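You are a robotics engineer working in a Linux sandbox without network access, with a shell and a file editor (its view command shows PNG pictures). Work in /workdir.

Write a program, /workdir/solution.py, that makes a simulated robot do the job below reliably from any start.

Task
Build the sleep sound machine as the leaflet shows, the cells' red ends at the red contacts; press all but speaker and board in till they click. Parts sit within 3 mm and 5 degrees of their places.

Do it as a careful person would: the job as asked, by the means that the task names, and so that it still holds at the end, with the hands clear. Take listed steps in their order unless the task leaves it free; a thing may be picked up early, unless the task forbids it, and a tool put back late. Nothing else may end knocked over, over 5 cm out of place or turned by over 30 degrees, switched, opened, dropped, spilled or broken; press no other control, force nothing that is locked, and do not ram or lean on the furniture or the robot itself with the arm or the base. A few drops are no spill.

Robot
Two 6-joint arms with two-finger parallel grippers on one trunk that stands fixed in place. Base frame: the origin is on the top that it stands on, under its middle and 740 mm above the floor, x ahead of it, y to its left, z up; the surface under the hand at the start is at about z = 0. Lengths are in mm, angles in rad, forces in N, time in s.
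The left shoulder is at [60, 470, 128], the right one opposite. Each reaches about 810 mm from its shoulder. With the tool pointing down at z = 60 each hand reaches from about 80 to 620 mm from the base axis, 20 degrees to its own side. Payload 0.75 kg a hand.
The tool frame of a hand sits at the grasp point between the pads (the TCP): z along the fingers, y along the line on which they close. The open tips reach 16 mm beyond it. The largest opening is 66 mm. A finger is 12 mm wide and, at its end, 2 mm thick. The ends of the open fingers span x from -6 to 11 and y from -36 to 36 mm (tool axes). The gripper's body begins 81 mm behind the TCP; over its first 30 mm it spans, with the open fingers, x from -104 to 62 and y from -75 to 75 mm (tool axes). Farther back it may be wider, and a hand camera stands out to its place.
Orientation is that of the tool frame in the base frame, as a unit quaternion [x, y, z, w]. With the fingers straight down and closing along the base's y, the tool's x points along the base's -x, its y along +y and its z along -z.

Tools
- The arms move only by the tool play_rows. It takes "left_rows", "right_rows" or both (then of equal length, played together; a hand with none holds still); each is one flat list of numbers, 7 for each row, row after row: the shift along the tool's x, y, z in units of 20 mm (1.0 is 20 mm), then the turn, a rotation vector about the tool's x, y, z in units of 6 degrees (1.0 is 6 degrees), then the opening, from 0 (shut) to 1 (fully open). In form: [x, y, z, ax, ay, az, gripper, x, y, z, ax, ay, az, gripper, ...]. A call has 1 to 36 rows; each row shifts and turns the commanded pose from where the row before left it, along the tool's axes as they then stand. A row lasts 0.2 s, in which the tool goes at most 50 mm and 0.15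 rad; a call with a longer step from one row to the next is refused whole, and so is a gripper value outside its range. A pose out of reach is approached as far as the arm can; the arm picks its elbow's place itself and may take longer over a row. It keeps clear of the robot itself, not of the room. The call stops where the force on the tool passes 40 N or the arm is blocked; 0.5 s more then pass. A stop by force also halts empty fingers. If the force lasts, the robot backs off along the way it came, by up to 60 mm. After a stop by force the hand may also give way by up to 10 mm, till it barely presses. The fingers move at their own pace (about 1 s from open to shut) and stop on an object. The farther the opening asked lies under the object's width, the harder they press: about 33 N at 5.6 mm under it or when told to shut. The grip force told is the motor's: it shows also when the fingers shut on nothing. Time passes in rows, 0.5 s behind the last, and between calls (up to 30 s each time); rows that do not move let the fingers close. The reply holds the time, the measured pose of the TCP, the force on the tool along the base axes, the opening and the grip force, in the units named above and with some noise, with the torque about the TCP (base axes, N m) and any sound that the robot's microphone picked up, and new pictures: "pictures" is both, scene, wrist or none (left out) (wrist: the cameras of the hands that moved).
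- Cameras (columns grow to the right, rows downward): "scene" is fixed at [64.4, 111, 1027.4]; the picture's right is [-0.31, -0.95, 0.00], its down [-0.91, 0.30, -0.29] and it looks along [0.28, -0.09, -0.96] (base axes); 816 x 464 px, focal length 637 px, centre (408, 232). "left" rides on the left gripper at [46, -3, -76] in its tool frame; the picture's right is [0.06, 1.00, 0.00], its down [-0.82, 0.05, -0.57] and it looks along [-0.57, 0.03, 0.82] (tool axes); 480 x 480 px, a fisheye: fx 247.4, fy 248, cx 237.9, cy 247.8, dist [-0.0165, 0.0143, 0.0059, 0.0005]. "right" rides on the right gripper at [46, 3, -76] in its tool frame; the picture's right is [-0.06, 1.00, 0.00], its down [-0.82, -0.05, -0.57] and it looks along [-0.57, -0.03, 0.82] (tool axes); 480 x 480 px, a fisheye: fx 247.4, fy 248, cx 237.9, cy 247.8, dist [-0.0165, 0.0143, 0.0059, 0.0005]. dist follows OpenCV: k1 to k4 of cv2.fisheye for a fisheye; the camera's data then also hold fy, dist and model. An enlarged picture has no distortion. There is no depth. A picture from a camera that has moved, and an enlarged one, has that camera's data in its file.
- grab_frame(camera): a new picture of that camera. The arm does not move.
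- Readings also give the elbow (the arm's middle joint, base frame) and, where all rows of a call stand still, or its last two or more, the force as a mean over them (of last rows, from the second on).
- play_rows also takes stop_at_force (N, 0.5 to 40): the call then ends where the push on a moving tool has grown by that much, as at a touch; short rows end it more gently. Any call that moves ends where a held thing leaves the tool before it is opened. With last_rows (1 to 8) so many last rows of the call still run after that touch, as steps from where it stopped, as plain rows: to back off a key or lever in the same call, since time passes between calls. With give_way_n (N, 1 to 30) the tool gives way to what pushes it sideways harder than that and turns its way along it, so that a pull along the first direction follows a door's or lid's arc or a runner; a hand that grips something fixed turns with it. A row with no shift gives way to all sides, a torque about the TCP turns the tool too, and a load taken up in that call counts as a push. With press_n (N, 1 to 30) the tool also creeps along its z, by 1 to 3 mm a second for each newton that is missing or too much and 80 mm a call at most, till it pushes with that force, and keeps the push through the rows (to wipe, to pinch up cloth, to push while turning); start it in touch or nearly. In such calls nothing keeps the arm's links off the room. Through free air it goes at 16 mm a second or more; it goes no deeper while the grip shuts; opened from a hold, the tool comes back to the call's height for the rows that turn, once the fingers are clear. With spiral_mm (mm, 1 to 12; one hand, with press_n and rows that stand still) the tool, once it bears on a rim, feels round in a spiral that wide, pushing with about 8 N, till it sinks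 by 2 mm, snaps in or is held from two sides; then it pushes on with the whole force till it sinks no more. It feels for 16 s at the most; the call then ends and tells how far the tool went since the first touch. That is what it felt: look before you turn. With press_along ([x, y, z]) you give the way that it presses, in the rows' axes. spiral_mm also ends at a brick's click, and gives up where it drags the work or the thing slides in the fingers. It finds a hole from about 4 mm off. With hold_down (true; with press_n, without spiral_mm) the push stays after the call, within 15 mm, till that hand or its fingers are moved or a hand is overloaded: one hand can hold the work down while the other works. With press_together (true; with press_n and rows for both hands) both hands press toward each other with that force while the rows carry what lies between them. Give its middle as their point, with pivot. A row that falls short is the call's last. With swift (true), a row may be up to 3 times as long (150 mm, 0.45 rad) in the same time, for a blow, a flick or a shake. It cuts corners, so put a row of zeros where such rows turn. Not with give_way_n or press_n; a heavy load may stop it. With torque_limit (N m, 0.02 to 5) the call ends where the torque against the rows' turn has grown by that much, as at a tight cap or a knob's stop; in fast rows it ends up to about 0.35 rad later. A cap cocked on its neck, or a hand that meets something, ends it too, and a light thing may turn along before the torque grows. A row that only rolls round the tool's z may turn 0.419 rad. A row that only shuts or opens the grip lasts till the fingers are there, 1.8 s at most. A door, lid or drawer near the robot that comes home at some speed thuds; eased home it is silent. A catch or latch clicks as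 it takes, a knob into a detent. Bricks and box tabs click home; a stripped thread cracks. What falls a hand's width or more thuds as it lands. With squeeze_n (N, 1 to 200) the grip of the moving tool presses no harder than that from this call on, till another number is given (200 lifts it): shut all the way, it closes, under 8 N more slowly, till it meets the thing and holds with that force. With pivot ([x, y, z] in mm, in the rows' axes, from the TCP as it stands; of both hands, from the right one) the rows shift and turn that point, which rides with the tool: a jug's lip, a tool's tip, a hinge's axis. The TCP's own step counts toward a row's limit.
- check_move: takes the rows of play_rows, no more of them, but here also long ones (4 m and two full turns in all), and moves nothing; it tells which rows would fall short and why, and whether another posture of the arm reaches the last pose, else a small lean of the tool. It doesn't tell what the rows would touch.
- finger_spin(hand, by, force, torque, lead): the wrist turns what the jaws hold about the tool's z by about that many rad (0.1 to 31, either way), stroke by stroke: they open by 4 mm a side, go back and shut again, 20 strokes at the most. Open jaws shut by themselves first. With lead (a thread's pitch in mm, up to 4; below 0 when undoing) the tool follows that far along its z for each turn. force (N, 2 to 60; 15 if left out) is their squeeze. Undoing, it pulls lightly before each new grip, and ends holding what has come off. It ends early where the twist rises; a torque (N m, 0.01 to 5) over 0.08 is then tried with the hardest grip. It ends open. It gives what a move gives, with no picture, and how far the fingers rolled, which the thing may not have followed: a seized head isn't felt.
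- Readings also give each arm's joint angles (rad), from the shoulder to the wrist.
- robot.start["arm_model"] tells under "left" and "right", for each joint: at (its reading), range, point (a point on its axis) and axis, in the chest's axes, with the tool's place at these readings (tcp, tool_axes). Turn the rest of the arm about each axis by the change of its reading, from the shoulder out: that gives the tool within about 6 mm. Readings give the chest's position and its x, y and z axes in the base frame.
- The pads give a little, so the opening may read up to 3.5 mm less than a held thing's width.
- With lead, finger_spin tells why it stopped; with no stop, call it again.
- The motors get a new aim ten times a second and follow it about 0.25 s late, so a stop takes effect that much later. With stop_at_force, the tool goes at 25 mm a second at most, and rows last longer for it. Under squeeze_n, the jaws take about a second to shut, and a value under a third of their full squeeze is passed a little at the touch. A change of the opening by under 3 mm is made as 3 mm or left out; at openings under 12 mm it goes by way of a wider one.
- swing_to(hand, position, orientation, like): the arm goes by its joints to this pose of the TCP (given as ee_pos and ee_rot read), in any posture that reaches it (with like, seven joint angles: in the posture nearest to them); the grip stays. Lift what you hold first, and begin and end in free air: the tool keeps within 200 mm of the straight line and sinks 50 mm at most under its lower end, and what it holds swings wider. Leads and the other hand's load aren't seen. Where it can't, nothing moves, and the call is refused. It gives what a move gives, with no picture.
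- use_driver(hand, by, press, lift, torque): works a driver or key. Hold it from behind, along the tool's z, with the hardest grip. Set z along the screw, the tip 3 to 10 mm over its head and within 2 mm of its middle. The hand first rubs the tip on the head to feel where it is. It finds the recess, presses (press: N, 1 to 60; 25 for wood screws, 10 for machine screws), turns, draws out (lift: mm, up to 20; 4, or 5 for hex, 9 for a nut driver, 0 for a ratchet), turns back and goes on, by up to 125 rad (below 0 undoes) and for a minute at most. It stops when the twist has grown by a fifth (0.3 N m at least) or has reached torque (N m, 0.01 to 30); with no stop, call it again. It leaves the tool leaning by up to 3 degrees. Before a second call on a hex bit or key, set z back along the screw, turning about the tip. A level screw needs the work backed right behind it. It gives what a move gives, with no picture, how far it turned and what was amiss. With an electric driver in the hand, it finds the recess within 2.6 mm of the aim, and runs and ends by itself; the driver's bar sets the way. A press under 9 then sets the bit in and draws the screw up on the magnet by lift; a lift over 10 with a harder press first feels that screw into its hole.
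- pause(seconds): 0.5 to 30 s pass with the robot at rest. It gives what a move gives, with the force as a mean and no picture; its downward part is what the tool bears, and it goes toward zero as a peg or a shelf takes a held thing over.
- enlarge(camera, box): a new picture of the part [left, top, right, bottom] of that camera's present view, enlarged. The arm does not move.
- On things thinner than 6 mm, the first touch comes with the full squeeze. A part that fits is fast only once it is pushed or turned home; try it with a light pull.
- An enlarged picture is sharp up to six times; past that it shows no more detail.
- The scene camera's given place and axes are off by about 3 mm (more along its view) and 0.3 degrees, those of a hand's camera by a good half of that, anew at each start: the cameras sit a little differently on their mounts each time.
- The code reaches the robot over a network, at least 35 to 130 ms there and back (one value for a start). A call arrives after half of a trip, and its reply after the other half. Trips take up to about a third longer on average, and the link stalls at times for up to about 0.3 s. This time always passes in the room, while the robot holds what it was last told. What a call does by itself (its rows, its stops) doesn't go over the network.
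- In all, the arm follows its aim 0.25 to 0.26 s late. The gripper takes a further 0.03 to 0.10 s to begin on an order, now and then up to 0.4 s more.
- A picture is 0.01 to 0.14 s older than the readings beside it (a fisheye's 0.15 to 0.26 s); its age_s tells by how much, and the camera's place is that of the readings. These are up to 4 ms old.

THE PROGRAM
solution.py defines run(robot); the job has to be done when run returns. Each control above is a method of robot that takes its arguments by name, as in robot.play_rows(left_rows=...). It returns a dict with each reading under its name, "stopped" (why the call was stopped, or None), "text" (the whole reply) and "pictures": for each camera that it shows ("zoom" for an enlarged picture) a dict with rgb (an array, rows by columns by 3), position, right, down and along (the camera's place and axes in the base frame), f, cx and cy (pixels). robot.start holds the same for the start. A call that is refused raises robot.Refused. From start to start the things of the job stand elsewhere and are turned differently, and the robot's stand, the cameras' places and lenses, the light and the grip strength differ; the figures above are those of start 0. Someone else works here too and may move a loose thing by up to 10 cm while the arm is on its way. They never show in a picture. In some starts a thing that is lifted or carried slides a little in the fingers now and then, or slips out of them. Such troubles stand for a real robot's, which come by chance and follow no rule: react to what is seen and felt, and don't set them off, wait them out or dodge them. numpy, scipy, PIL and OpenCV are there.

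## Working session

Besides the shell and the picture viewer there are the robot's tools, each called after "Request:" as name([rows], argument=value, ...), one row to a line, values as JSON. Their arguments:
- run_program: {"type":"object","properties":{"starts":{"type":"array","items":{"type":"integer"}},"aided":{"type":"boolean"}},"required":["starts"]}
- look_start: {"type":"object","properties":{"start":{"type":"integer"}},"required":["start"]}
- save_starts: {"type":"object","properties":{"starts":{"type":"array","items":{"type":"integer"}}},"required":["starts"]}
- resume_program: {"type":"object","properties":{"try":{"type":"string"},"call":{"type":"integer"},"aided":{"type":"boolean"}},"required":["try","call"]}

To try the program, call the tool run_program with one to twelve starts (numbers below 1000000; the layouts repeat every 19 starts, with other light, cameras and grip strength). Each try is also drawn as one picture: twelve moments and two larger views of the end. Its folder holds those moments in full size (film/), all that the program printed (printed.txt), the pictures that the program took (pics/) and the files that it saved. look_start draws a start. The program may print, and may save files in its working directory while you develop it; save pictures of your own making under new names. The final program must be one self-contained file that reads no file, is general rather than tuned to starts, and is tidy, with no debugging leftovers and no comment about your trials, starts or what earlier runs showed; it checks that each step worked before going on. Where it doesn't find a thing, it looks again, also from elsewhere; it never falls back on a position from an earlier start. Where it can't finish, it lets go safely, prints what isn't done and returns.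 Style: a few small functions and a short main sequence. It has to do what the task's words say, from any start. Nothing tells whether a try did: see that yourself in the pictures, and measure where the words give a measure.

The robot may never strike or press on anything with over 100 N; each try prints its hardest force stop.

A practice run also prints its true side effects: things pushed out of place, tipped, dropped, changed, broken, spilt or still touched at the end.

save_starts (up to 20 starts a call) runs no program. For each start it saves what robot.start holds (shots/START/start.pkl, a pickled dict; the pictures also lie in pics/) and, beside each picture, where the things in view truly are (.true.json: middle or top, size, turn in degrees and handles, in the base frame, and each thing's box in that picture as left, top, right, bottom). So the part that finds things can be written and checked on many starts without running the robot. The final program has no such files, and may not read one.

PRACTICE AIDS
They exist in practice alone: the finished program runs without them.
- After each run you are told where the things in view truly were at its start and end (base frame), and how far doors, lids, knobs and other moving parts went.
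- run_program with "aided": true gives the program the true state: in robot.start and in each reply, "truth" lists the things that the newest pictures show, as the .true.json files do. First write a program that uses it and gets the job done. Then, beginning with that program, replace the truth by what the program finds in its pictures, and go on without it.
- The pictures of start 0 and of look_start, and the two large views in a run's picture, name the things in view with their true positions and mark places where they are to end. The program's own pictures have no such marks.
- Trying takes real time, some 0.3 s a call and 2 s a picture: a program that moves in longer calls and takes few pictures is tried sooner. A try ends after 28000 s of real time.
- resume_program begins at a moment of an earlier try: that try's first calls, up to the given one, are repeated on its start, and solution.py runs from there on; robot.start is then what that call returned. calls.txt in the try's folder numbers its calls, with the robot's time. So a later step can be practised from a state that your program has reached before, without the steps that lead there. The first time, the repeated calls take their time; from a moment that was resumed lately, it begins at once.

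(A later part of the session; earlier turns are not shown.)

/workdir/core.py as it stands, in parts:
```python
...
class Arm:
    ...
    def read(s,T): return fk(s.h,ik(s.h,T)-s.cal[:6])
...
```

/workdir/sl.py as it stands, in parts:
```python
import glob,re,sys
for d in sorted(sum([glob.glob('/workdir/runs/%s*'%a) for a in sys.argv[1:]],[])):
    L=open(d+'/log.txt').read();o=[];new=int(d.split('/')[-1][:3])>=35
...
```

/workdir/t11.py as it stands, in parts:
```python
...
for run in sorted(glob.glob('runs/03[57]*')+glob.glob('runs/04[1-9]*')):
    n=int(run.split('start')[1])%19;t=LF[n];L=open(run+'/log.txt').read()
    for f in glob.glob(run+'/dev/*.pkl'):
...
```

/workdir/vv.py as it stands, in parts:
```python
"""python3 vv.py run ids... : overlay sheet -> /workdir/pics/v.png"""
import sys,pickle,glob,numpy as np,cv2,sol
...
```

Request:
run_program(starts=[113,114,115,116,117,118,119,120,121,122,123,124])

```text
start 113: the program ran to its end; ended at 888 s after 405 calls; force stops 0; side effects: none; picture: runs/043_start113/film.png
truly, at the start (base frame, mm): sound machine chassis middle [299.0, 7.0, 17.0], turned -44.0 degrees; small speaker middle [228.0, 220.0, 19.0], turned -86.0 degrees; circuit board middle [362.0, 176.0, 25.0], turned 160.0 degrees; lithium cell middle [198.0, 323.0, 11.0], turned -86.0 degrees; lithium cell middle [243.0, 327.0, 11.0], turned 94.0 degrees; sound machine cover middle [333.0, -198.0, 25.0], turned -89.0 degrees; speaker grille middle [229.0, -144.0, 12.0], turned -89.0 degrees; sound cartridge middle [268.0, -259.0, 23.0], turned -89.0 degrees; power button middle [260.0, -204.0, 11.0], turned -89.0 degrees; control knob middle [210.0, -199.0, 12.0], turned -89.0 degrees; control knob middle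 [107.0, -328.0, 8.0], turned 82.0 degrees; cover tray middle [275.0, -199.0, 6.0], turned -89.0 degrees; leaflet middle [542.0, 3.0, 133.0], turned -92.0 degrees; cell tray middle [272.0, 275.0, 7.0], turned -86.0 degrees
truly, at the end (base frame, mm): sound machine chassis middle [298.0, 7.0, 17.0], turned -45.0 degrees; small speaker middle [262.0, 41.0, 25.0], turned -74.0 degrees; circuit board middle [318.0, -13.0, 41.0], turned -45.0 degrees; lithium cell middle [327.0, -3.0, 17.0], turned -45.0 degrees; lithium cell middle [309.0, -22.0, 17.0], turned -44.0 degrees; sound machine cover middle [298.0, 7.0, 27.0], turned -44.0 degrees; speaker grille middle [262.0, 42.0, 49.0], turned 61.0 degrees; sound cartridge middle [336.0, -9.0, 48.0], turned -44.0 degrees; power button middle [294.0, 12.0, 51.0], turned -45.0 degrees; control knob middle [306.0, -14.0, 52.0], turned -88.0 degrees; control knob middle [331.0, -40.0, 52.0], turned -67.0 degrees; cell tray middle [272.0, 275.0, 7.0], turned -86.0 degrees; cover tray middle [272.0, -202.0, 6.0], turned -90.0 degrees
speaker: the speaker is no longer under the hand
cover: the right arm was stopped: stopped in row 9 (right hand): the held thing left the tool; the commanded pose is now the measured one
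grille: the grille is no longer under the hand
The sleep sound machine is built.

start 114: the program ran to its end; ended at 917 s after 391 calls; force stops 0; side effects: none; picture: runs/043_start114/film.png
truly, at the start (base frame, mm): sound machine chassis middle [357.0, 25.0, 17.0], turned 17.0 degrees; small speaker middle [273.0, 222.0, 19.0], turned -89.0 degrees; circuit board middle [371.0, 354.0, 25.0], turned 169.0 degrees; lithium cell middle [248.0, 327.0, 11.0], turned -89.0 degrees; lithium cell middle [293.0, 328.0, 11.0], turned 91.0 degrees; sound machine cover middle [389.0, -260.0, 25.0], turned -96.0 degrees; speaker grille middle [292.0, -195.0, 12.0], turned -96.0 degrees; sound cartridge middle [318.0, -313.0, 23.0], turned -96.0 degrees; power button middle [316.0, -258.0, 11.0], turned -96.0 degrees; control knob middle [267.0, -248.0, 12.0], turned -96.0 degrees; control knob middle [166.0, -340.0, 8.0], turned -150.0 degrees; cover tray middle [332.0, -254.0, 6.0], turned -96.0 degrees; cell tray middle [319.0, 276.0, 7.0], turned -89.0 degrees; leaflet middle [584.0, 38.0, 133.0], turned -95.0 degrees
truly, at the end (base frame, mm): sound machine chassis middle [356.0, 25.0, 17.0], turned 16.0 degrees; small speaker middle [308.0, 11.0, 25.0], turned -100.0 degrees; circuit board middle [383.0, 33.0, 41.0], turned 16.0 degrees; lithium cell middle [379.0, 45.0, 17.0], turned 17.0 degrees; lithium cell middle [386.0, 20.0, 17.0], turned 17.0 degrees; sound machine cover middle [356.0, 25.0, 27.0], turned 16.0 degrees; speaker grille middle [308.0, 11.0, 49.0], turned 130.0 degrees; sound cartridge middle [388.0, 51.0, 48.0], turned 17.0 degrees; power button middle [349.0, 24.0, 51.0], turned 70.0 degrees; control knob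 middle [378.0, 22.0, 52.0], turned 130.0 degrees; control knob middle [412.0, 32.0, 52.0], turned 20.0 degrees; cell tray middle [319.0, 277.0, 7.0], turned -89.0 degrees; cover tray middle [329.0, -257.0, 6.0], turned -96.0 degrees
The sleep sound machine is built.

start 115: the program ran to its end; ended at 845 s after 383 calls; force stops 0; side effects: none; picture: runs/043_start115/film.png
truly, at the start (base frame, mm): sound machine chassis middle [230.0, 22.0, 17.0], turned 168.0 degrees; small speaker middle [222.0, 233.0, 19.0], turned -90.0 degrees; circuit board middle [350.0, 190.0, 25.0], turned 140.0 degrees; lithium cell middle [200.0, 338.0, 11.0], turned -90.0 degrees; lithium cell middle [245.0, 338.0, 11.0], turned 90.0 degrees; sound machine cover middle [334.0, -208.0, 25.0], turned -86.0 degrees; speaker grille middle [228.0, -160.0, 12.0], turned -86.0 degrees; sound cartridge middle [272.0, -272.0, 23.0], turned -86.0 degrees; power button middle [262.0, -218.0, 11.0], turned -86.0 degrees; control knob middle [212.0, -216.0, 12.0], turned -86.0 degrees; cover tray middle [276.0, -212.0, 6.0], turned -86.0 degrees; leaflet middle [526.0, 63.0, 133.0], turned -92.0 degrees; cell tray middle [270.0, 285.0, 7.0], turned -90.0 degrees
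truly, at the end (base frame, mm): sound machine chassis middle [230.0, 23.0, 17.0], turned 167.0 degrees; small speaker middle [278.0, 11.0, 25.0], turned -89.0 degrees; circuit board middle [202.0, 29.0, 41.0], turned 167.0 degrees; lithium cell middle [199.0, 16.0, 17.0], turned 167.0 degrees; lithium cell middle [205.0, 42.0, 17.0], turned 167.0 degrees; sound machine cover middle [230.0, 23.0, 27.0], turned 167.0 degrees; speaker grille middle [278.0, 11.0, 49.0], turned -40.0 degrees; sound cartridge middle [190.0, 16.0, 48.0], turned -14.0 degrees; power button middle [236.0, 21.0, 51.0], turned -120.0 degrees; control knob middle [213.0, 37.0, 52.0], turned 51.0 degrees; control knob middle [178.0, 45.0, 52.0], turned 171.0 degrees; cell tray middle [270.0, 285.0, 7.0], turned -90.0 degrees; cover tray middle [274.0, -215.0, 6.0], turned -87.0 degrees; leaflet middle [526.0, 63.0, 133.0], turned -92.0 degrees
The sleep sound machine is built.

start 116: the program ran to its end; ended at 1044 s after 467 calls; force stops 0; side effects: none; picture: runs/043_start116/film.png
truly, at the start (base frame, mm): sound machine chassis middle [258.0, -24.0, 17.0], turned -89.0 degrees; small speaker middle [189.0, 190.0, 19.0], turned -88.0 degrees; circuit board middle [158.0, 345.0, 25.0], turned 170.0 degrees; lithium cell middle [163.0, 293.0, 11.0], turned -88.0 degrees; lithium cell middle [208.0, 296.0, 11.0], turned 92.0 degrees; sound machine cover middle [278.0, -265.0, 25.0], turned -90.0 degrees; speaker grille middle [175.0, -210.0, 12.0], turned -90.0 degrees; sound cartridge middle [212.0, -325.0, 23.0], turned -90.0 degrees; power button middle [205.0, -270.0, 11.0], turned -90.0 degrees; control knob middle [155.0, -265.0, 12.0], turned -90.0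 degrees; control knob middle [70.0, -295.0, 8.0], turned 86.0 degrees; cover tray middle [220.0, -265.0, 6.0], turned -90.0 degrees; leaflet middle [501.0, -41.0, 133.0], turned -90.0 degrees; cell tray middle [235.0, 244.0, 7.0], turned -88.0 degrees
truly, at the end (base frame, mm): sound machine chassis middle [257.0, -19.0, 17.0], turned -89.0 degrees; small speaker middle [256.0, 31.0, 25.0], turned -92.0 degrees; circuit board middle [258.0, -47.0, 41.0], turned -89.0 degrees; lithium cell middle [270.0, -47.0, 17.0], turned -89.0 degrees; lithium cell middle [244.0, -47.0, 17.0], turned -90.0 degrees; sound machine cover middle [257.0, -19.0, 27.0], turned -89.0 degrees; speaker grille middle [256.0, 31.0, 49.0], turned 136.0 degrees; sound cartridge middle [273.0, -57.0, 48.0], turned -89.0 degrees; power button middle [257.0, -12.0, 51.0], turned -90.0 degrees; control knob middle [247.0, -39.0, 52.0], turned -44.0 degrees; control knob middle [248.0, -75.0, 52.0], turned -3.0 degrees; cell tray middle [235.0, 244.0, 7.0], turned -88.0 degrees; cover tray middle [219.0, -265.0, 6.0], turned -90.0 degrees; leaflet middle [501.0, -41.0, 133.0], turned -90.0 degrees
The sleep sound machine is built.

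start 117: the program ran to its end; ended at 937 s after 423 calls; force stops 0; side effects: none; picture: runs/043_start117/film.png
truly, at the start (base frame, mm): sound machine chassis middle [288.0, 6.0, 17.0], turned -46.0 degrees; small speaker middle [224.0, 241.0, 19.0], turned -94.0 degrees; circuit board middle [347.0, 197.0, 24.0], turned -38.0 degrees; lithium cell middle [209.0, 348.0, 11.0], turned -94.0 degrees; lithium cell middle [254.0, 345.0, 11.0], turned 86.0 degrees; sound machine cover middle [324.0, -234.0, 25.0], turned -104.0 degrees; speaker grille middle [237.0, -156.0, 12.0], turned -104.0 degrees; sound cartridge middle [246.0, -276.0, 23.0], turned -104.0 degrees; power button middle [252.0, -221.0, 11.0], turned -104.0 degrees; control knob middle [205.0, -205.0, 12.0], turned -104.0 degrees; control knob middle [163.0, -251.0, 12.0], turned -121.0 degrees; cover tray middle [268.0, -220.0, 6.0], turned -104.0 degrees; leaflet middle [533.0, 27.0, 133.0], turned -87.0 degrees; cell tray middle [275.0, 290.0, 7.0], turned -94.0 degrees
truly, at the end (base frame, mm): sound machine chassis middle [288.0, 5.0, 17.0], turned -46.0 degrees; small speaker middle [253.0, 42.0, 25.0], turned -99.0 degrees; circuit board middle [306.0, -15.0, 41.0], turned -46.0 degrees; lithium cell middle [316.0, -6.0, 17.0], turned -47.0 degrees; lithium cell middle [298.0, -24.0, 17.0], turned -46.0 degrees; sound machine cover middle [288.0, 5.0, 27.0], turned -46.0 degrees; speaker grille middle [253.0, 41.0, 49.0], turned 59.0 degrees; sound cartridge middle [324.0, -12.0, 48.0], turned 134.0 degrees; power button middle [282.0, 10.0, 51.0], turned -61.0 degrees; control knob middle [294.0, -16.0, 52.0], turned -106.0 degrees; control knob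 middle [319.0, -42.0, 52.0], turned 165.0 degrees; cell tray middle [276.0, 290.0, 7.0], turned -94.0 degrees; cover tray middle [268.0, -223.0, 6.0], turned -104.0 degrees
knob: the fingers are 24.1 mm apart on the knob
knob: the fingers are 24.1 mm apart on the knob
The sleep sound machine is built.

start 118: the program ran to its end; ended at 885 s after 401 calls; force stops 0; side effects: none; picture: runs/043_start118/film.png
truly, at the start (base frame, mm): sound machine chassis middle [269.0, 23.0, 17.0], turned -57.0 degrees; small speaker middle [222.0, 233.0, 19.0], turned -90.0 degrees; circuit board middle [338.0, 180.0, 25.0], turned 76.0 degrees; lithium cell middle [200.0, 338.0, 11.0], turned -90.0 degrees; lithium cell middle [245.0, 338.0, 11.0], turned 90.0 degrees; sound machine cover middle [328.0, -215.0, 25.0], turned -90.0 degrees; speaker grille middle [225.0, -160.0, 12.0], turned -90.0 degrees; sound cartridge middle [262.0, -275.0, 23.0], turned -90.0 degrees; power button middle [255.0, -220.0, 11.0], turned -90.0 degrees; control knob middle [205.0, -215.0, 12.0], turned -90.0 degrees; control knob middle [74.0, -250.0, 8.0], turned -58.0 degrees; cover tray middle [270.0, -215.0, 6.0], turned -90.0 degrees; leaflet middle [549.0, 43.0, 133.0], turned -88.0 degrees; cell tray middle [270.0, 285.0, 7.0], turned -90.0 degrees
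truly, at the end (base frame, mm): sound machine chassis middle [270.0, 24.0, 17.0], turned -57.0 degrees; small speaker middle [243.0, 66.0, 25.0], turned -84.0 degrees; circuit board middle [285.0, 0.0, 41.0], turned -57.0 degrees; lithium cell middle [296.0, 7.0, 17.0], turned -57.0 degrees; lithium cell middle [274.0, -7.0, 17.0], turned -58.0 degrees; sound machine cover middle [270.0, 24.0, 27.0], turned -57.0 degrees; speaker grille middle [242.0, 66.0, 49.0], turned 139.0 degrees; sound cartridge middle [303.0, 0.0, 48.0], turned 124.0 degrees; power button middle [266.0, 29.0, 51.0], turned 137.0 degrees; control knob middle [272.0, 1.0, 52.0], turned -103.0 degrees; control knob middle [292.0, -29.0, 52.0], turned -85.0 degrees; cell tray middle [270.0, 285.0, 7.0], turned -90.0 degrees; cover tray middle [267.0, -218.0, 6.0], turned -91.0 degrees; leaflet middle [549.0, 43.0, 133.0], turned -88.0 degrees
The sleep sound machine is built.

start 119: the program ran to its end; ended at 956 s after 430 calls; force stops 0; side effects: none; picture: runs/043_start119/film.png
truly, at the start (base frame, mm): sound machine chassis middle [242.0, 107.0, 17.0], turned -15.0 degrees; small speaker middle [222.0, 237.0, 19.0], turned -93.0 degrees; circuit board middle [346.0, 226.0, 23.0], turned -36.0 degrees; lithium cell middle [204.0, 343.0, 11.0], turned -93.0 degrees; lithium cell middle [249.0, 341.0, 11.0], turned 87.0 degrees; sound machine cover middle [324.0, -195.0, 25.0], turned -95.0 degrees; speaker grille middle [226.0, -131.0, 12.0], turned -95.0 degrees; sound cartridge middle [254.0, -249.0, 23.0], turned -95.0 degrees; power button middle [251.0, -193.0, 11.0], turned -95.0 degrees; control knob middle [202.0, -184.0, 12.0], turned -95.0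 degrees; control knob middle [76.0, -319.0, 8.0], turned 20.0 degrees; cover tray middle [267.0, -190.0, 6.0], turned -95.0 degrees; cell tray middle [272.0, 287.0, 7.0], turned -93.0 degrees; leaflet middle [527.0, -12.0, 133.0], turned -92.0 degrees
truly, at the end (base frame, mm): sound machine chassis middle [232.0, 77.0, 17.0], turned -14.0 degrees; small speaker middle [184.0, 89.0, 25.0], turned -109.0 degrees; circuit board middle [259.0, 70.0, 41.0], turned -14.0 degrees; lithium cell middle [263.0, 83.0, 17.0], turned -15.0 degrees; lithium cell middle [256.0, 58.0, 17.0], turned -14.0 degrees; sound machine cover middle [232.0, 77.0, 27.0], turned -14.0 degrees; speaker grille middle [184.0, 89.0, 49.0], turned 133.0 degrees; sound cartridge middle [273.0, 82.0, 48.0], turned 165.0 degrees; power button middle [225.0, 78.0, 51.0], turned 72.0 degrees; control knob middle [249.0, 62.0, 52.0], turned 116.0 degrees; control knob middle [284.0, 53.0, 52.0], turned -129.0 degrees; cell tray middle [271.0, 287.0, 7.0], turned -93.0 degrees; cover tray middle [264.0, -192.0, 6.0], turned -95.0 degrees
cell: the fingers are 0.0 mm apart on the cell
The sleep sound machine is built.

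start 120: the program ran to its end; ended at 840 s after 374 calls; force stops 0; side effects: none; picture: runs/043_start120/film.png
truly, at the start (base frame, mm): sound machine chassis middle [244.0, 31.0, 17.0], turned 22.0 degrees; small speaker middle [227.0, 245.0, 19.0], turned -84.0 degrees; circuit board middle [322.0, 392.0, 27.0], turned 51.0 degrees; lithium cell middle [194.0, 347.0, 11.0], turned -84.0 degrees; lithium cell middle [239.0, 351.0, 11.0], turned 96.0 degrees; sound machine cover middle [328.0, -215.0, 25.0], turned -90.0 degrees; speaker grille middle [225.0, -160.0, 12.0], turned -90.0 degrees; sound cartridge middle [262.0, -275.0, 23.0], turned -90.0 degrees; power button middle [255.0, -220.0, 11.0], turned -90.0 degrees; control knob middle [205.0, -215.0, 12.0], turned -90.0 degrees; control knob middle [232.0, -350.0, 8.0], turned 22.0 degrees; cell tray middle [269.0, 301.0, 7.0], turned -84.0 degrees; leaflet middle [526.0, 12.0, 133.0], turned -94.0 degrees; cover tray middle [270.0, -215.0, 6.0], turned -90.0 degrees
truly, at the end (base frame, mm): sound machine chassis middle [243.0, 33.0, 17.0], turned 23.0 degrees; small speaker middle [197.0, 13.0, 25.0], turned -91.0 degrees; circuit board middle [269.0, 43.0, 41.0], turned 23.0 degrees; lithium cell middle [264.0, 55.0, 17.0], turned 24.0 degrees; lithium cell middle [274.0, 32.0, 17.0], turned 22.0 degrees; sound machine cover middle [243.0, 33.0, 27.0], turned 23.0 degrees; speaker grille middle [197.0, 13.0, 49.0], turned -81.0 degrees; sound cartridge middle [271.0, 60.0, 48.0], turned 23.0 degrees; power button middle [237.0, 29.0, 51.0], turned 35.0 degrees; control knob middle [265.0, 31.0, 52.0], turned 126.0 degrees; control knob middle [299.0, 45.0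, 52.0], turned -77.0 degrees; cell tray middle [269.0, 301.0, 7.0], turned -84.0 degrees; cover tray middle [268.0, -219.0, 6.0], turned -91.0 degrees
The sleep sound machine is built.

start 121: the program ran to its end; ended at 861 s after 404 calls; force stops 0; side effects: none; picture: runs/043_start121/film.png
truly, at the start (base frame, mm): sound machine chassis middle [280.0, 16.0, 17.0], turned -142.0 degrees; small speaker middle [238.0, 232.0, 19.0], turned -88.0 degrees; circuit board middle [348.0, 391.0, 25.0], turned -180.0 degrees; lithium cell middle [213.0, 336.0, 11.0], turned -88.0 degrees; lithium cell middle [258.0, 337.0, 11.0], turned 92.0 degrees; sound machine cover middle [335.0, -210.0, 25.0], turned -91.0 degrees; speaker grille middle [233.0, -153.0, 12.0], turned -91.0 degrees; sound cartridge middle [269.0, -269.0, 23.0], turned -91.0 degrees; power button middle [262.0, -214.0, 11.0], turned -91.0 degrees; control knob middle [212.0, -208.0, 12.0], turned -91.0 degrees; control knob middle [124.0, -276.0, 8.0], turned 79.0 degrees; cover tray middle [277.0, -209.0, 6.0], turned -91.0 degrees; leaflet middle [556.0, 78.0, 133.0], turned -90.0 degrees; cell tray middle [284.0, 285.0, 7.0], turned -88.0 degrees
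truly, at the end (base frame, mm): sound machine chassis middle [279.0, 18.0, 17.0], turned -143.0 degrees; small speaker middle [319.0, 48.0, 25.0], turned -82.0 degrees; circuit board middle [257.0, 0.0, 41.0], turned -143.0 degrees; lithium cell middle [265.0, -9.0, 17.0], turned -143.0 degrees; lithium cell middle [249.0, 11.0, 17.0], turned -143.0 degrees; sound machine cover middle [279.0, 18.0, 27.0], turned -143.0 degrees; speaker grille middle [319.0, 48.0, 49.0], turned -82.0 degrees; sound cartridge middle [258.0, -18.0, 48.0], turned -143.0 degrees; power button middle [285.0, 21.0, 51.0], turned 74.0 degrees; control knob middle [257.0, 13.0, 52.0], turned -83.0 degrees; control knob middle [229.0, -9.0, 52.0], turned 132.0 degrees; cell tray middle [284.0, 285.0, 7.0], turned -88.0 degrees; cover tray middle [274.0, -213.0, 6.0], turned -92.0 degrees; leaflet middle [556.0, 78.0, 133.0], turned -90.0 degrees
The sleep sound machine is built.

start 122: the program ran to its end; ended at 872 s after 397 calls; force stops 0; side effects: none; picture: runs/043_start122/film.png
truly, at the start (base frame, mm): sound machine chassis middle [281.0, -4.0, 17.0], turned 174.0 degrees; small speaker middle [287.0, 206.0, 19.0], turned -87.0 degrees; circuit board middle [439.0, 309.0, 25.0], turned 168.0 degrees; lithium cell middle [261.0, 310.0, 11.0], turned -87.0 degrees; lithium cell middle [306.0, 312.0, 11.0], turned 93.0 degrees; sound machine cover middle [378.0, -265.0, 25.0], turned -90.0 degrees; speaker grille middle [275.0, -210.0, 12.0], turned -90.0 degrees; sound cartridge middle [312.0, -325.0, 23.0], turned -90.0 degrees; power button middle [305.0, -270.0, 11.0], turned -90.0 degrees; control knob middle [255.0, -265.0, 12.0], turned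 -90.0 degrees; control knob middle [36.0, -286.0, 8.0], turned -25.0 degrees; cover tray middle [320.0, -265.0, 6.0], turned -90.0 degrees; cell tray middle [333.0, 260.0, 7.0], turned -87.0 degrees; leaflet middle [573.0, -14.0, 133.0], turned -89.0 degrees
truly, at the end (base frame, mm): sound machine chassis middle [278.0, -3.0, 17.0], turned 173.0 degrees; small speaker middle [328.0, -10.0, 25.0], turned 33.0 degrees; circuit board middle [250.0, 0.0, 41.0], turned 174.0 degrees; lithium cell middle [249.0, -13.0, 17.0], turned 173.0 degrees; lithium cell middle [252.0, 13.0, 17.0], turned 173.0 degrees; sound machine cover middle [278.0, -3.0, 27.0], turned 173.0 degrees; speaker grille middle [328.0, -10.0, 49.0], turned 158.0 degrees; sound cartridge middle [239.0, -14.0, 48.0], turned -6.0 degrees; power button middle [285.0, -4.0, 51.0], turned -113.0 degrees; control knob middle [260.0, 9.0, 52.0], turned -38.0 degrees; control knob middle [224.0, 13.0, 52.0], turned -137.0 degrees; cover tray middle [316.0, -267.0, 6.0], turned -91.0 degrees; cell tray middle [333.0, 260.0, 7.0], turned -87.0 degrees
The sleep sound machine is built.

start 123: the program ran to its end; ended at 855 s after 388 calls; force stops 0; side effects: none; picture: runs/043_start123/film.png
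truly, at the start (base frame, mm): sound machine chassis middle [302.0, -54.0, 17.0], turned -149.0 degrees; small speaker middle [244.0, 129.0, 19.0], turned -100.0 degrees; circuit board middle [403.0, 217.0, 27.0], turned 115.0 degrees; lithium cell middle [241.0, 236.0, 11.0], turned -100.0 degrees; lithium cell middle [285.0, 229.0, 11.0], turned 80.0 degrees; sound machine cover middle [380.0, -257.0, 25.0], turned -89.0 degrees; speaker grille middle [276.0, -204.0, 12.0], turned -89.0 degrees; sound cartridge middle [315.0, -318.0, 23.0], turned -89.0 degrees; power button middle [307.0, -263.0, 11.0], turned -89.0 degrees; control knob middle [257.0, -259.0, 12.0], turned -89.0 degrees; control knob middle [91.0, -284.0, 8.0], turned 151.0 degrees; cover tray middle [322.0, -258.0, 6.0], turned -89.0 degrees; cell tray middle [301.0, 172.0, 7.0], turned -100.0 degrees; leaflet middle [598.0, 22.0, 133.0], turned -90.0 degrees
truly, at the end (base frame, mm): sound machine chassis middle [301.0, -54.0, 17.0], turned -149.0 degrees; small speaker middle [344.0, -29.0, 25.0], turned 110.0 degrees; circuit board middle [277.0, -69.0, 41.0], turned -150.0 degrees; lithium cell middle [284.0, -80.0, 17.0], turned -149.0 degrees; lithium cell middle [271.0, -57.0, 17.0], turned -149.0 degrees; sound machine cover middle [301.0, -54.0, 27.0], turned -149.0 degrees; speaker grille middle [345.0, -29.0, 49.0], turned -58.0 degrees; sound cartridge middle [276.0, -87.0, 48.0], turned 30.0 degrees; power button middle [307.0, -51.0, 51.0], turned -75.0 degrees; control knob middle [279.0, -56.0, 52.0], turned -77.0 degrees; control knob middle [248.0, -74.0, 52.0], turned -179.0 degrees; cover tray middle [319.0, -258.0, 6.0], turned -90.0 degrees; cell tray middle [300.0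, 172.0, 7.0], turned -100.0 degrees
knob: the knob is no longer under the hand
The sleep sound machine is built.

start 124: the program ran to its end; ended at 884 s after 380 calls; force stops 0; side effects: none; picture: runs/043_start124/film.png
truly, at the start (base frame, mm): sound machine chassis middle [351.0, 25.0, 17.0], turned 164.0 degrees; small speaker middle [282.0, 153.0, 19.0], turned -87.0 degrees; circuit board middle [389.0, 132.0, 22.0], turned 13.0 degrees; lithium cell middle [255.0, 256.0, 11.0], turned -87.0 degrees; lithium cell middle [300.0, 259.0, 11.0], turned 93.0 degrees; sound machine cover middle [378.0, -265.0, 25.0], turned -90.0 degrees; speaker grille middle [275.0, -210.0, 12.0], turned -90.0 degrees; sound cartridge middle [312.0, -325.0, 23.0], turned -90.0 degrees; power button middle [305.0, -270.0, 11.0], turned -90.0 degrees; control knob middle [255.0, -265.0, 12.0], turned -90.0 degrees; control knob middle [253.0, -344.0, 12.0], turned -66.0 degrees; cover tray middle [320.0, -265.0, 6.0], turned -90.0 degrees; cell tray middle [327.0, 207.0, 7.0], turned -87.0 degrees; leaflet middle [581.0, 81.0, 133.0], turned -92.0 degrees
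truly, at the end (base frame, mm): sound machine chassis middle [350.0, 24.0, 17.0], turned 164.0 degrees; small speaker middle [398.0, 11.0, 25.0], turned 136.0 degrees; circuit board middle [323.0, 32.0, 41.0], turned 164.0 degrees; lithium cell middle [319.0, 19.0, 17.0], turned 165.0 degrees; lithium cell middle [326.0, 44.0, 17.0], turned 164.0 degrees; sound machine cover middle [350.0, 24.0, 27.0], turned 164.0 degrees; speaker grille middle [398.0, 11.0, 49.0], turned 60.0 degrees; sound cartridge middle [309.0, 20.0, 48.0], turned 165.0 degrees; power button middle [356.0, 22.0, 51.0], turned 73.0 degrees; control knob middle [298.0, 49.0, 52.0], turned 29.0 degrees; control knob middle [333.0, 39.0, 52.0], turned 113.0 degrees; cover tray middle [316.0, -266.0, 6.0], turned -91.0 degrees; cell tray middle [327.0, 207.0, 7.0], turned -87.0 degrees; leaflet middle [581.0, 81.0, 133.0], turned -92.0 degrees
The sleep sound machine is built.
```

```bash
cd /workdir; cmp solution.py cand_v2.py && echo same; ls runs/043_start113 | head -20; ls runs/043_start113/pics | wc -l; grep -n "left the tool" runs/043_start113/calls.txt | cut -c1-300; sed -n 1,3p runs/043_start113/calls.txt | cut -c1-200
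```

```text
same
calls.txt
film
film.png
pics
printed.txt
solution.py
236
1 3.4 s play_rows
2 6.7 s play_rows
3 6.8 s enlarge
```

View /workdir/runs/043_start113/film.png

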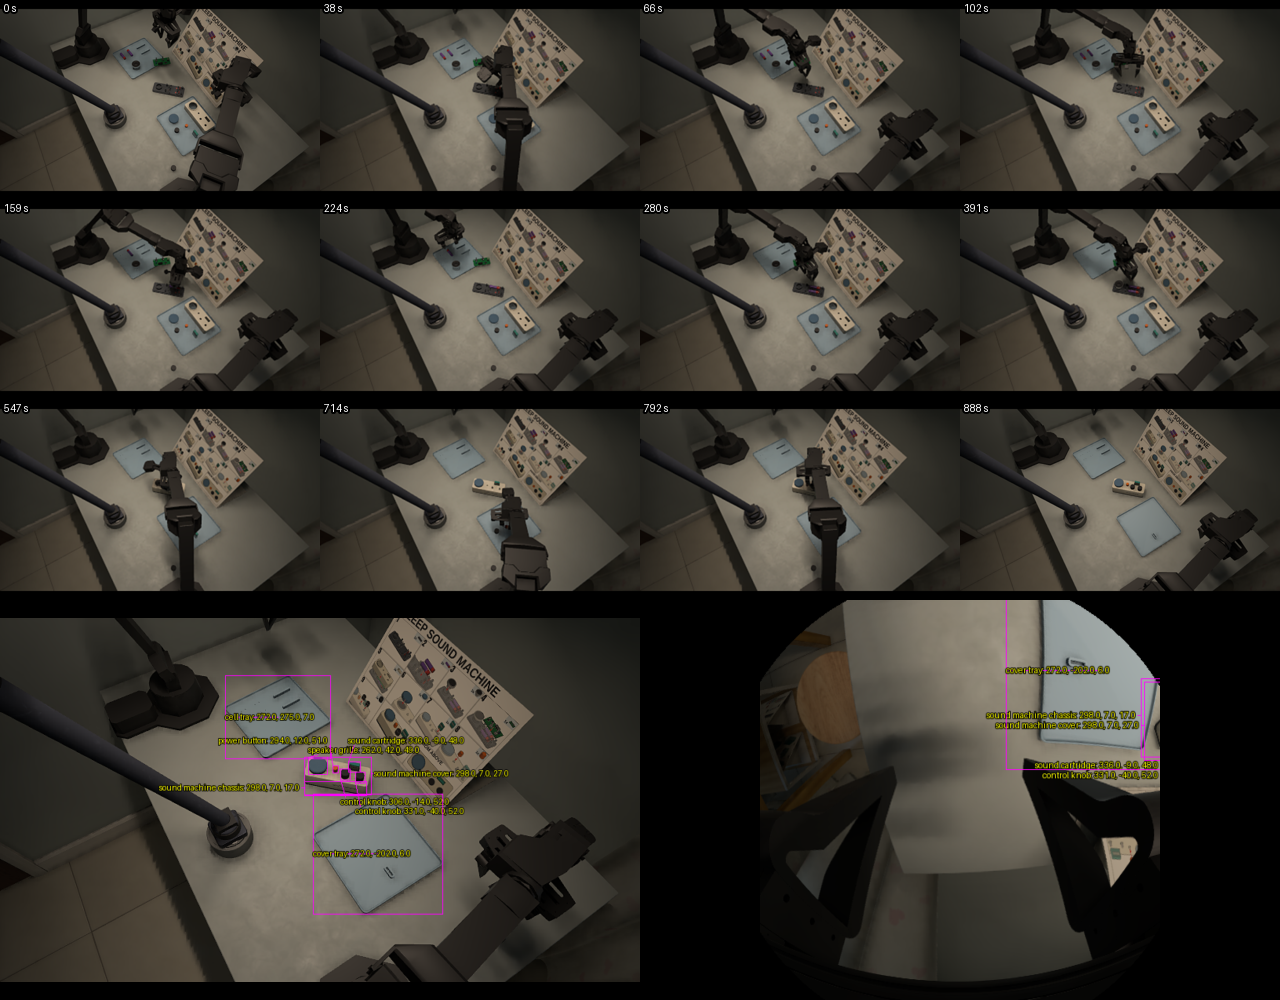

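```bash
cd /workdir; awk '$2>450 && $2<600' runs/043_start113/calls.txt | cut -c1-140 | tr '\n' ';' | sed 's/play_rows/P/g; s/enlarge/E/g'; echo; ls runs/043_start113/pics | sed -n '1,8p'; python3 - <<'E'
import json,glob
fs=sorted(glob.glob('/workdir/runs/043_start113/pics/*.json'));print(open(fs[60]).read()[:600])
E
```

```text
197 450.1 s P;198 451.5 s P;199 451.6 s E;200 456.2 s P;201 460.4 s P;202 461.2 s P;203 461.3 s E;204 464.9 s P;205 464.9 s E;206 470.0 s P;207 470.1 s E;208 472.0 s P;209 472.0 s E;210 475.3 s P;211 478.7 s P;212 485.3 s P;213 486.8 s P;214 486.8 s E;215 490.4 s P;216 491.3 s P;217 494.3 s P;218 497.3 s P;219 497.4 s E;220 503.6 s P;221 503.6 s E;222 505.6 s P;223 505.6 s E;224 508.9 s P;225 512.3 s P;226 518.9 s P;227 520.3 s P;228 520.4 s E;229 523.0 s P;230 523.1 s E;231 526.8 s P;232 526.8 s E;233 527.2 s E;234 531.9 s P;235 535.5 s P;236 539.0 s P;237 539.1 s E;238 546.6 s P;239 547.5 s P;240 548.7 s P;241 549.7 s P;242 550.6 s P;243 551.6 s P;244 553.8 s P;245 554.8 s P;246 557.9 s P;247 563.1 s P;248 563.9 s P;249 564.0 s E;250 572.2 s P;251 572.3 s E;252 573.4 s P;253 577.0 s P;254 582.4 s P;255 582.4 s E;256 584.7 s P;257 584.7 s E;258 588.0 s P;259 591.4 s P;260 596.6 s P;261 598.1 s P;262 598.1 s E;
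000_left.json
000_left.png
000_right.json
000_right.png
000_scene.json
000_scene.png
004_zoom.json
004_zoom.png
{"position": [260.1, 45.6, 169.7], "right": [-0.0636, 0.9775, -0.2012], "down": [0.7753, 0.1752, 0.6069], "along": [0.6284, -0.1174, -0.769], "f": 380.8, "cx": 192.6, "cy": 498.0, "age_s": 0.198}
```

```bash
cd /workdir; ls runs/043_start113/pics/*.png | sed 's/.*\///' | tr '\n' ' '; cat > pp.py <<'E'
"""pp.py run ids… : the program's pictures side by side"""
import sys,glob,cv2,numpy as np
d=glob.glob('/workdir/runs/%s*'%sys.argv[1])[0];ims=[]
for i in sys.argv[2:]:
    im=cv2.resize(cv2.imread(glob.glob(d+'/pics/%03d_*.png'%int(i))[0]),(380,380));cv2.putText(im,i,(5,20),0,.7,(0,255,255),2);ims.append(im)
while len(ims)%4 and len(ims)>4: ims.append(0*ims[0])
cv2.imwrite('/workdir/pics/v.png',np.vstack([np.hstack(ims[k:k+4]) for k in range(0,len(ims),4)]))
E
```

```text
000_left.png 000_right.png 000_scene.png 004_zoom.png 007_zoom.png 010_zoom.png 013_zoom.png 016_zoom.png 018_zoom.png 021_zoom.png 023_zoom.png 027_zoom.png 031_zoom.png 034_zoom.png 037_zoom.png 040_zoom.png 043_zoom.png 045_zoom.png 048_zoom.png 051_zoom.png 054_zoom.png 057_zoom.png 060_zoom.png 062_zoom.png 068_zoom.png 071_zoom.png 073_zoom.png 074_zoom.png 079_zoom.png 091_zoom.png 116_zoom.png 119_zoom.png 121_zoom.png 127_zoom.png 129_zoom.png 131_zoom.png 132_zoom.png 137_zoom.png 150_zoom.png 173_zoom.png 176_zoom.png 178_zoom.png 182_zoom.png 184_zoom.png 186_zoom.png 192_zoom.png 194_zoom.png 196_zoom.png 197_zoom.png 202_zoom.png 205_zoom.png 211_zoom.png 213_zoom.png 215_zoom.png 221_zoom.png 223_zoom.png 225_zoom.png 226_zoom.png 231_zoom.png 234_zoom.png 239_zoom.png 244_zoom.png 246_zoom.png 248_zoom.png 250_zoom.png 256_zoom.png 261_zoom.png 263_zoom.png 265_zoom.png 271_zoom.png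 273_zoom.png 275_zoom.png 276_zoom.png 280_zoom.png 293_zoom.png 295_zoom.png 300_zoom.png 302_zoom.png 307_zoom.png 309_zoom.png 312_zoom.png 313_zoom.png 317_zoom.png 329_zoom.png 331_zoom.png 333_zoom.png 338_zoom.png 340_zoom.png 342_zoom.png 343_zoom.png 348_zoom.png 360_zoom.png 362_zoom.png 364_zoom.png 370_zoom.png 372_zoom.png 374_zoom.png 375_zoom.png 379_zoom.png 392_zoom.png 394_zoom.png 396_zoom.png 401_zoom.png 403_zoom.png 405_zoom.png 406_zoom.png 411_zoom.png 423_zoom.png 425_zoom.png 427_zoom.png 429_zoom.png 431_zoom.png 437_zoom.png 439_zoom.png 441_zoom.png 442_zoom.png 446_zoom.png 457_zoom.png 
```

```bash
cd /workdir; python3 pp.py 043_start113 244 246 248 250 256 261 263 265
```

```text
(no output)
```

View /workdir/pics/v.png

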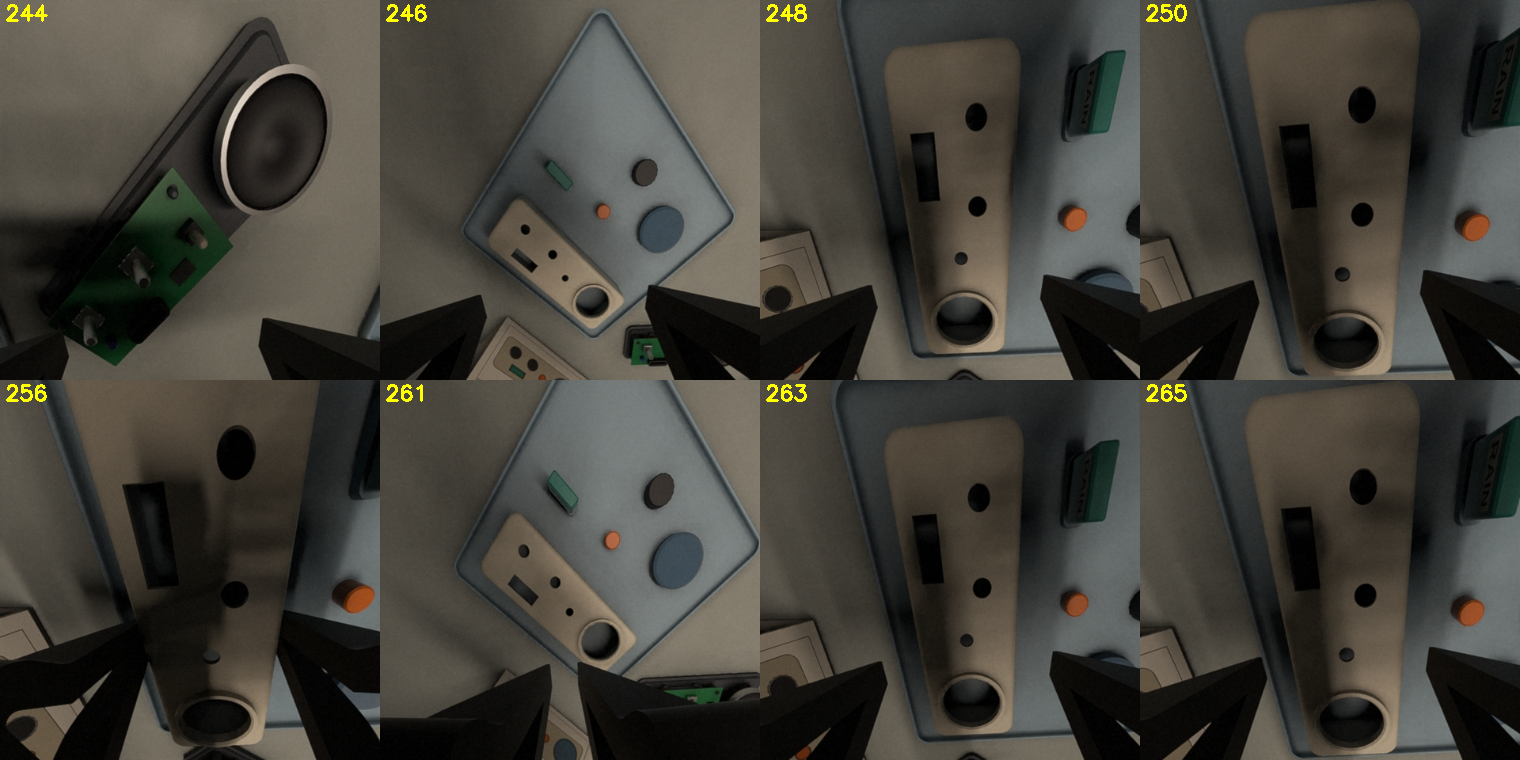

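```bash
cd /workdir; for f in runs/0[2-4]*/log.txt runs/0[2-4]*/printed.txt; do grep -HE "^[a-z]+: .*(left the tool|fingers are|no longer sits|does not sit)" $f | sed 's/runs\///; s/\/log.txt//; s/\/printed.txt//; s/; the commanded.*//; s/stopped in //' | cut -c1-130; done | uniq -c | tail -50; ls -d runs/0[2-4]* | wc -l; ls -d runs/0[2-4]* | sed 's/runs\///; s/_start/:/' | tr '\n' ' '
```

```text
      1 028_start5:cartridge: the fingers are 0.0 mm apart on the cartridge
      1 030_start3:speaker: the left arm was stopped: row 7 (left hand): the held thing left the tool
      1 030_start6:board: the fingers are 4.5 mm apart on the board
      1 030_start9:grille: the fingers are 0.0 mm apart on the grille
      1 033_start16:cover: the fingers are 50.4 mm apart on the chassis
      1 037_start41:knob: the fingers are 24.3 mm apart on the knob
      1 037_start41:knob: the fingers are 25.8 mm apart on the knob
      1 037_start41:knob: the fingers are 25.2 mm apart on the knob
      1 037_start41:knob: the fingers are 25.5 mm apart on the knob
      1 037_start41:knob: the fingers are 23.7 mm apart on the knob
      1 037_start41:knob: the fingers are 24.9 mm apart on the knob
      1 037_start44:cell: the fingers are 0.0 mm apart on the cell
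      1 037_start45:speaker: the left arm was stopped: row 9 (left hand): the held thing left the tool
      1 037_start52:speaker: the left arm was stopped: row 9 (left hand): the held thing left the tool
      1 041_start3:knob: the fingers are 24.3 mm apart on the knob
      1 041_start53:board: the fingers are 4.8 mm apart on the board
      1 041_start58:button: the fingers are 0.0 mm apart on the button
      1 041_start60:grille: the fingers are 0.0 mm apart on the grille
      1 041_start60:knob: the fingers are 24.2 mm apart on the knob
      1 042_start101:board: the fingers are 4.6 mm apart on the board
      1 042_start111:cell: the fingers are 0.0 mm apart on the cell
      1 042_start111:board: the fingers are 4.8 mm apart on the board
      1 043_start113:cover: the right arm was stopped: row 9 (right hand): the held thing left the tool
      2 043_start117:knob: the fingers are 24.1 mm apart on the knob
      1 043_start119:cell: the fingers are 0.0 mm apart on the cell
88
020:0 021:0 022:0 023:0 024:0 024:14 024:25 025:1 026:1 027:1 028:1 028:2 028:5 029:5 030:3 030:4 030:6 030:7 030:8 030:9 031:3 032:3 033:10 033:11 033:12 033:13 033:15 033:16 033:17 033:18 034:38 034:39 035:11 035:16 035:40 035:5 036:5 037:41 037:42 037:43 037:44 037:45 037:46 037:47 037:48 037:49 037:50 037:51 037:52 038:45 039:52 040:41 041:3 041:53 041:54 041:55 041:56 041:57 041:58 041:59 041:60 041:64 041:68 041:71 042:101 042:102 042:103 042:104 042:105 042:106 042:107 042:108 042:109 042:110 042:111 042:112 043:113 043:114 043:115 043:116 043:117 043:118 043:119 043:120 043:121 043:122 043:123 043:124 
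```

```bash
cd /workdir; ls runs/043_start119/pics/*.png | sed 's/.*\///; s/_zoom.png//' | sed -n '20,45p' | tr '\n' ' '; awk '$2>95 && $2<260' runs/043_start119/calls.txt | cut -c1-140 | tr '\n' ';' | sed 's/ s play_rows/P/g; s/ s enlarge/E/g'
```

```text
051 054 057 060 062 068 071 073 074 079 091 116 119 121 130 133 135 141 143 145 146 151 162 185 188 190 35 96.1P;36 96.2E;37 102.0P;38 102.0E;39 108.8P;40 108.9E;41 118.2P;42 118.3E;43 121.3P;44 121.4E;45 124.4P;46 127.6P;47 132.6P;48 133.7P;49 133.8E;50 136.5P;51 136.5E;52 141.7P;53 141.7E;54 142.3E;55 146.2P;56 149.6P;57 152.9P;58 153.0E;59 158.1P;60 158.8P;61 159.8P;62 160.8P;63 161.9P;64 163.3P;65 166.7P;66 169.3P;67 170.9P;68 170.9E;69 175.8P;70 178.6P;71 183.2P;72 184.4P;73 185.3P;74 186.3P;75 187.3P;76 189.0P;77 191.2P;78 193.2P;79 196.0P;80 200.6P;81 201.7P;82 202.7P;83 203.7P;84 204.6P;85 206.6P;86 208.8P;87 212.4P;88 214.3P;89 214.4E;90 219.4P;91 219.4E;92 222.2P;93 222.3E;94 225.3P;95 228.5P;96 233.4P;97 234.6P;98 235.6P;99 238.7P;100 242.7P;101 242.8E;102 249.8P;103 249.9E;104 252.7P;105 252.8E;106 255.8P;107 259.0P;
```

```bash
cd /workdir; python3 s2.py 030_start3 037_start45 037_start52 038 039 | cut -c1-420; for r in 030_start3 037_start45 037_start52; do grep -n -A14 "left the tool" runs/$r/log.txt | cut -c1-170 | sed -n '1p;3,15p'; echo; done
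```

```text
## 030_start3 END t 575 calls 224 FAILED
  2 c138 [147] row 7 (left hand): the held thing left the tool !!speaker: the left arm was stopped: stopped in ro !!speaker: no speaker is to be seen !!Stopped: the speaker could not be fitted. Not fi
## 037_start45 END t 527 calls 233 FAILED
  0 c38 !!cell: the cell is no longer under the hand
  2 c146 [156] row 9 (left hand): the held thing left the tool !!speaker: the left arm was stopped: stopped in ro !!speaker: no speaker is to be seen !!Stopped: the speaker could not be fitted. Not fi
## 037_start52 END t 506 calls 228 FAILED
  2 c139 [151] row 9 (left hand): the held thing left the tool !!speaker: the left arm was stopped: stopped in ro !!speaker: no speaker is to be seen !!Stopped: the speaker could not be fitted. Not fi
## 038_start45 END t 875 calls 387 BUILT
  4 c198 held[0.0 0.1 4.9 0 0 0]0.73
  6 c263 held[0.1 0.1 7.2 -0 -0 1]0.46
## 039_start52 END t 384 calls 166 FAILED
  2 c139 !!Stopped: dev stop. Not fitted: board, cover, gri
164:   [147] stopped in row 7 (left hand): the held thing left the tool; the commanded pose is now the measured one
166-  match 151 speaker 0.79+0.32 [203.  239.2   3.8] -0
167-  match 151 speaker 0.53+0.40 [313.1 227.5   4. ] -0
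168-  match 151 speaker 0.32+0.33 [291.2 250.9   3.4] -0
169-  match 151 board 0.65+0.95 [312.8 234.   10. ] -45
170-  survey [223.02 243.2 ] [('board', 345, 200), ('board', 313, 234)]
171-  match 153 speaker 0.79+0.31 [205.  239.4   4.5] 0
172-  match 153 speaker 0.52+0.48 [312.1 225.4   4.1] 0
173-  match 153 speaker 0.32+0.34 [291.1 250.7   3.7] 0
174-  match 153 board 0.64+0.96 [312.8 234.    9.9] -45
175-  survey [222.26 243.27] [('board', 345, 200), ('board', 313, 234)]
176-  match 155 speaker 0.86+0.27 [206.9 240.7   4.2] 0
177-  match 155 speaker 0.54+0.38 [317.2 230.8   4.1] -0
178-  match 155 board 0.61+0.83 [313.7 235.    8.8] -46

177:   [156] stopped in row 9 (left hand): the held thing left the tool; the commanded pose is now the measured one
179-  match 160 speaker 0.68+0.53 [166.  246.1   2.1] -0
180-  match 160 speaker 0.56+0.35 [325.7 379.8   4.1] -0
181-  match 160 board 0.62+0.92 [345.5 388.9  12.5] -180
182-  survey [234.8  229.68] [('board', 345, 389)]
183-  match 162 speaker 0.68+0.49 [166.2 246.    2.6] -0
184-  match 162 speaker 0.56+0.38 [325.8 379.5   3.9] 0
185-  match 162 board 0.57+0.92 [345.7 388.9  12.2] -180
186-  survey [234.75 228.62] [('board', 346, 389)]
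187-  match 164 speaker 0.62+0.53 [169.2 247.5   4.3] -0
188-  match 164 speaker 0.47+0.30 [366.7 382.3  -0.6] -0
189-  match 164 speaker 0.45+0.29 [331.9 382.7   3.4] 0
190-  match 164 board 0.71+0.91 [345.8 388.4  12.8] 180
191-  survey (290, 270) [('board', 346, 388)]

167:   [151] stopped in row 9 (left hand): the held thing left the tool; the commanded pose is now the measured one
169-  match 155 speaker 0.54+0.61 [216.9  69.7  -0.7] -0
170-  survey [269.18  77.19] [('board', 387, 287)]
171-  match 157 speaker 0.69+0.56 [215.8  76.   -0.8] 0
172-  match 157 speaker 0.48+0.36 [405.9 291.2   4. ] 0
173-  match 157 speaker 0.38+0.47 [371.3 284.2   4.7] -0
174-  match 157 board 0.60+0.92 [387.  287.   14.7] -168
175-  survey [279.87 234.32] [('board', 387, 287)]
176-  match 159 speaker 0.42+0.44 [408.5 298.2   3.9] -0
177-  match 159 speaker 0.40+0.37 [360.3 264.6   3.9] -0
178-  match 159 board 0.65+0.83 [386.2 287.5  17.3] -168
179-  survey (290, 270) [('board', 386, 287)]
180-  match 161 speaker 0.57+0.35 [363.6 288.8   4.2] -0
181-  match 161 speaker 0.56+0.36 [408.6 299.8  -0.6] 0
```

```bash
cd /workdir; cat sl.py; python3 sl.py 037 038 039 041 042 | cut -c1-260; for r in 030_start3 041_start3 037_start45 038_start45 037_start52 039_start52; do echo $r; awk '/===== 2/{f=1} /===== 3/{f=0} f' runs/$r/log.txt | grep -E "=====|held|left the|width" | head -6 | cut -c1-90; done
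```

```text
import glob,re,sys
for d in sorted(sum([glob.glob('/workdir/runs/%s*'%a) for a in sys.argv[1:]],[])):
    L=open(d+'/log.txt').read();o=[];new=int(d.split('/')[-1][:3])>=35
    for sec in L.split('   width ')[1:]:
        for k,(name,v) in enumerate(re.findall(r'  fit \d+ (\w+) .*\n(?:  slid.*\n)?  held \[(.*?)\]',sec)):
            v=[float(x) for x in v.split()];k+=not new
            if k and (v[2]>1.3 or abs(v[4])>2.5): o.append('%s#%d z%.1f p%.0f'%(name[:5],k,v[2],v[4]))
        if 'left the tool' in sec: o.append('OUT')
        if re.search(r'are 4\.\d mm apart on the board',sec): o.append('SHAFT')
    if o: print(d.split('/')[-1],*o,sep=' | ')
037_start42 | cartr#2 z3.2 p-0
037_start45 | OUT
037_start46 | cell#3 z1.8 p0
037_start48 | cell#2 z1.6 p0 | cell#3 z-1.1 p3
037_start49 | cell#3 z-1.1 p3
037_start50 | cartr#1 z0.5 p-3
037_start52 | cell#1 z-1.8 p3 | OUT
038_start45 | cover#3 z4.9 p0 | grill#2 z0.7 p-3 | cartr#1 z7.2 p-0
041_start53 | SHAFT | cover#1 z3.0 p-0 | cover#2 z4.4 p-0
041_start54 | cell#1 z-2.6 p3
041_start55 | cell#3 z-0.9 p3
041_start56 | cell#2 z0.7 p-3
041_start59 | board#1 z0.1 p-3 | board#2 z0.3 p-3 | cover#2 z2.6 p0
041_start68 | knob#2 z-1.3 p4 | knob#3 z-1.0 p-5
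042_start101 | SHAFT | cartr#1 z0.5 p-3
042_start102 | cell#3 z-3.3 p-3
042_start103 | cell#3 z1.4 p-0 | cover#1 z8.1 p-1 | cartr#2 z3.1 p-0
042_start104 | speak#3 z9.3 p-1
042_start105 | cell#3 z-2.6 p3 | cover#4 z-0.6 p-6
042_start106 | board#3 z0.7 p-4 | butto#4 z2.8 p-1
042_start107 | cartr#2 z1.6 p-1
042_start109 | cell#2 z1.4 p1 | cartr#2 z1.9 p-0 | cartr#3 z1.7 p-1
042_start110 | cell#2 z0.1 p3
042_start111 | SHAFT | board#3 z0.3 p3 | knob#2 z1.4 p-0
042_start112 | cell#2 z1.4 p-1 | butto#3 z3.5 p1
030_start3
===== 2 call 138 t 368
   width 42.9
   [147] stopped in row 7 (left hand): the held thing left the tool; the commanded pose is
speaker: the left arm was stopped: stopped in row 7 (left hand): the held thing left the t
041_start3
===== 2 call 141 t 340
   width 42.9
  held [-0.04 -0.04 -0.7  -0.03  0.1  -0.04] 1.15
  held [ 0.01  0.01 -0.04  0.01  0.06  0.05] 1.18
  held [ 0.01  0.01  0.01  0.11 -0.09  0.02] 1.21
  held [-0.01 -0.03 -0.   -0.26  0.07  0.02] 1.21
037_start45
===== 2 call 146 t 351
   width 43.2
  held [ 0.28  0.16 -0.6   0.01  0.17 -0.13] 1.16
   [156] stopped in row 9 (left hand): the held thing left the tool; the commanded pose is
speaker: the left arm was stopped: stopped in row 9 (left hand): the held thing left the t
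038_start45
===== 2 call 146 t 351
   width 42.7
  held [ 0.13  0.17 -0.9   1.09 -0.11 -0.05] 1.22
  held [-0.11 -0.   -0.57 -0.91 -0.08 -0.05] 1.24
  held [ 0.05 -0.01 -0.12 -0.08  0.28  0.01] 1.23
  held [-0.   -0.01 -0.07 -0.14 -0.02  0.11] 1.21
037_start52
===== 2 call 139 t 327
   width 43.2
  held [-0.57  0.29 -0.49  0.31 -0.05 -0.1 ] 1.10
  held [ 0.01  0.04 -0.09  0.02  0.04 -0.03] 1.16
   [151] stopped in row 9 (left hand): the held thing left the tool; the commanded pose is
speaker: the left arm was stopped: stopped in row 9 (left hand): the held thing left the t
039_start52
===== 2 call 139 t 327
   width 42.4
  held [-0.59  0.22 -1.38 -0.38 -0.13 -0.05] 1.26
  held [ 0.01  0.02 -0.05  0.04  0.03  0.  ] 1.25
  held [0.04 0.01 0.18 0.34 0.03 0.08] 1.23
  held [ 0.02 -0.01 -0.08  0.06  0.04  0.07] 1.34
```

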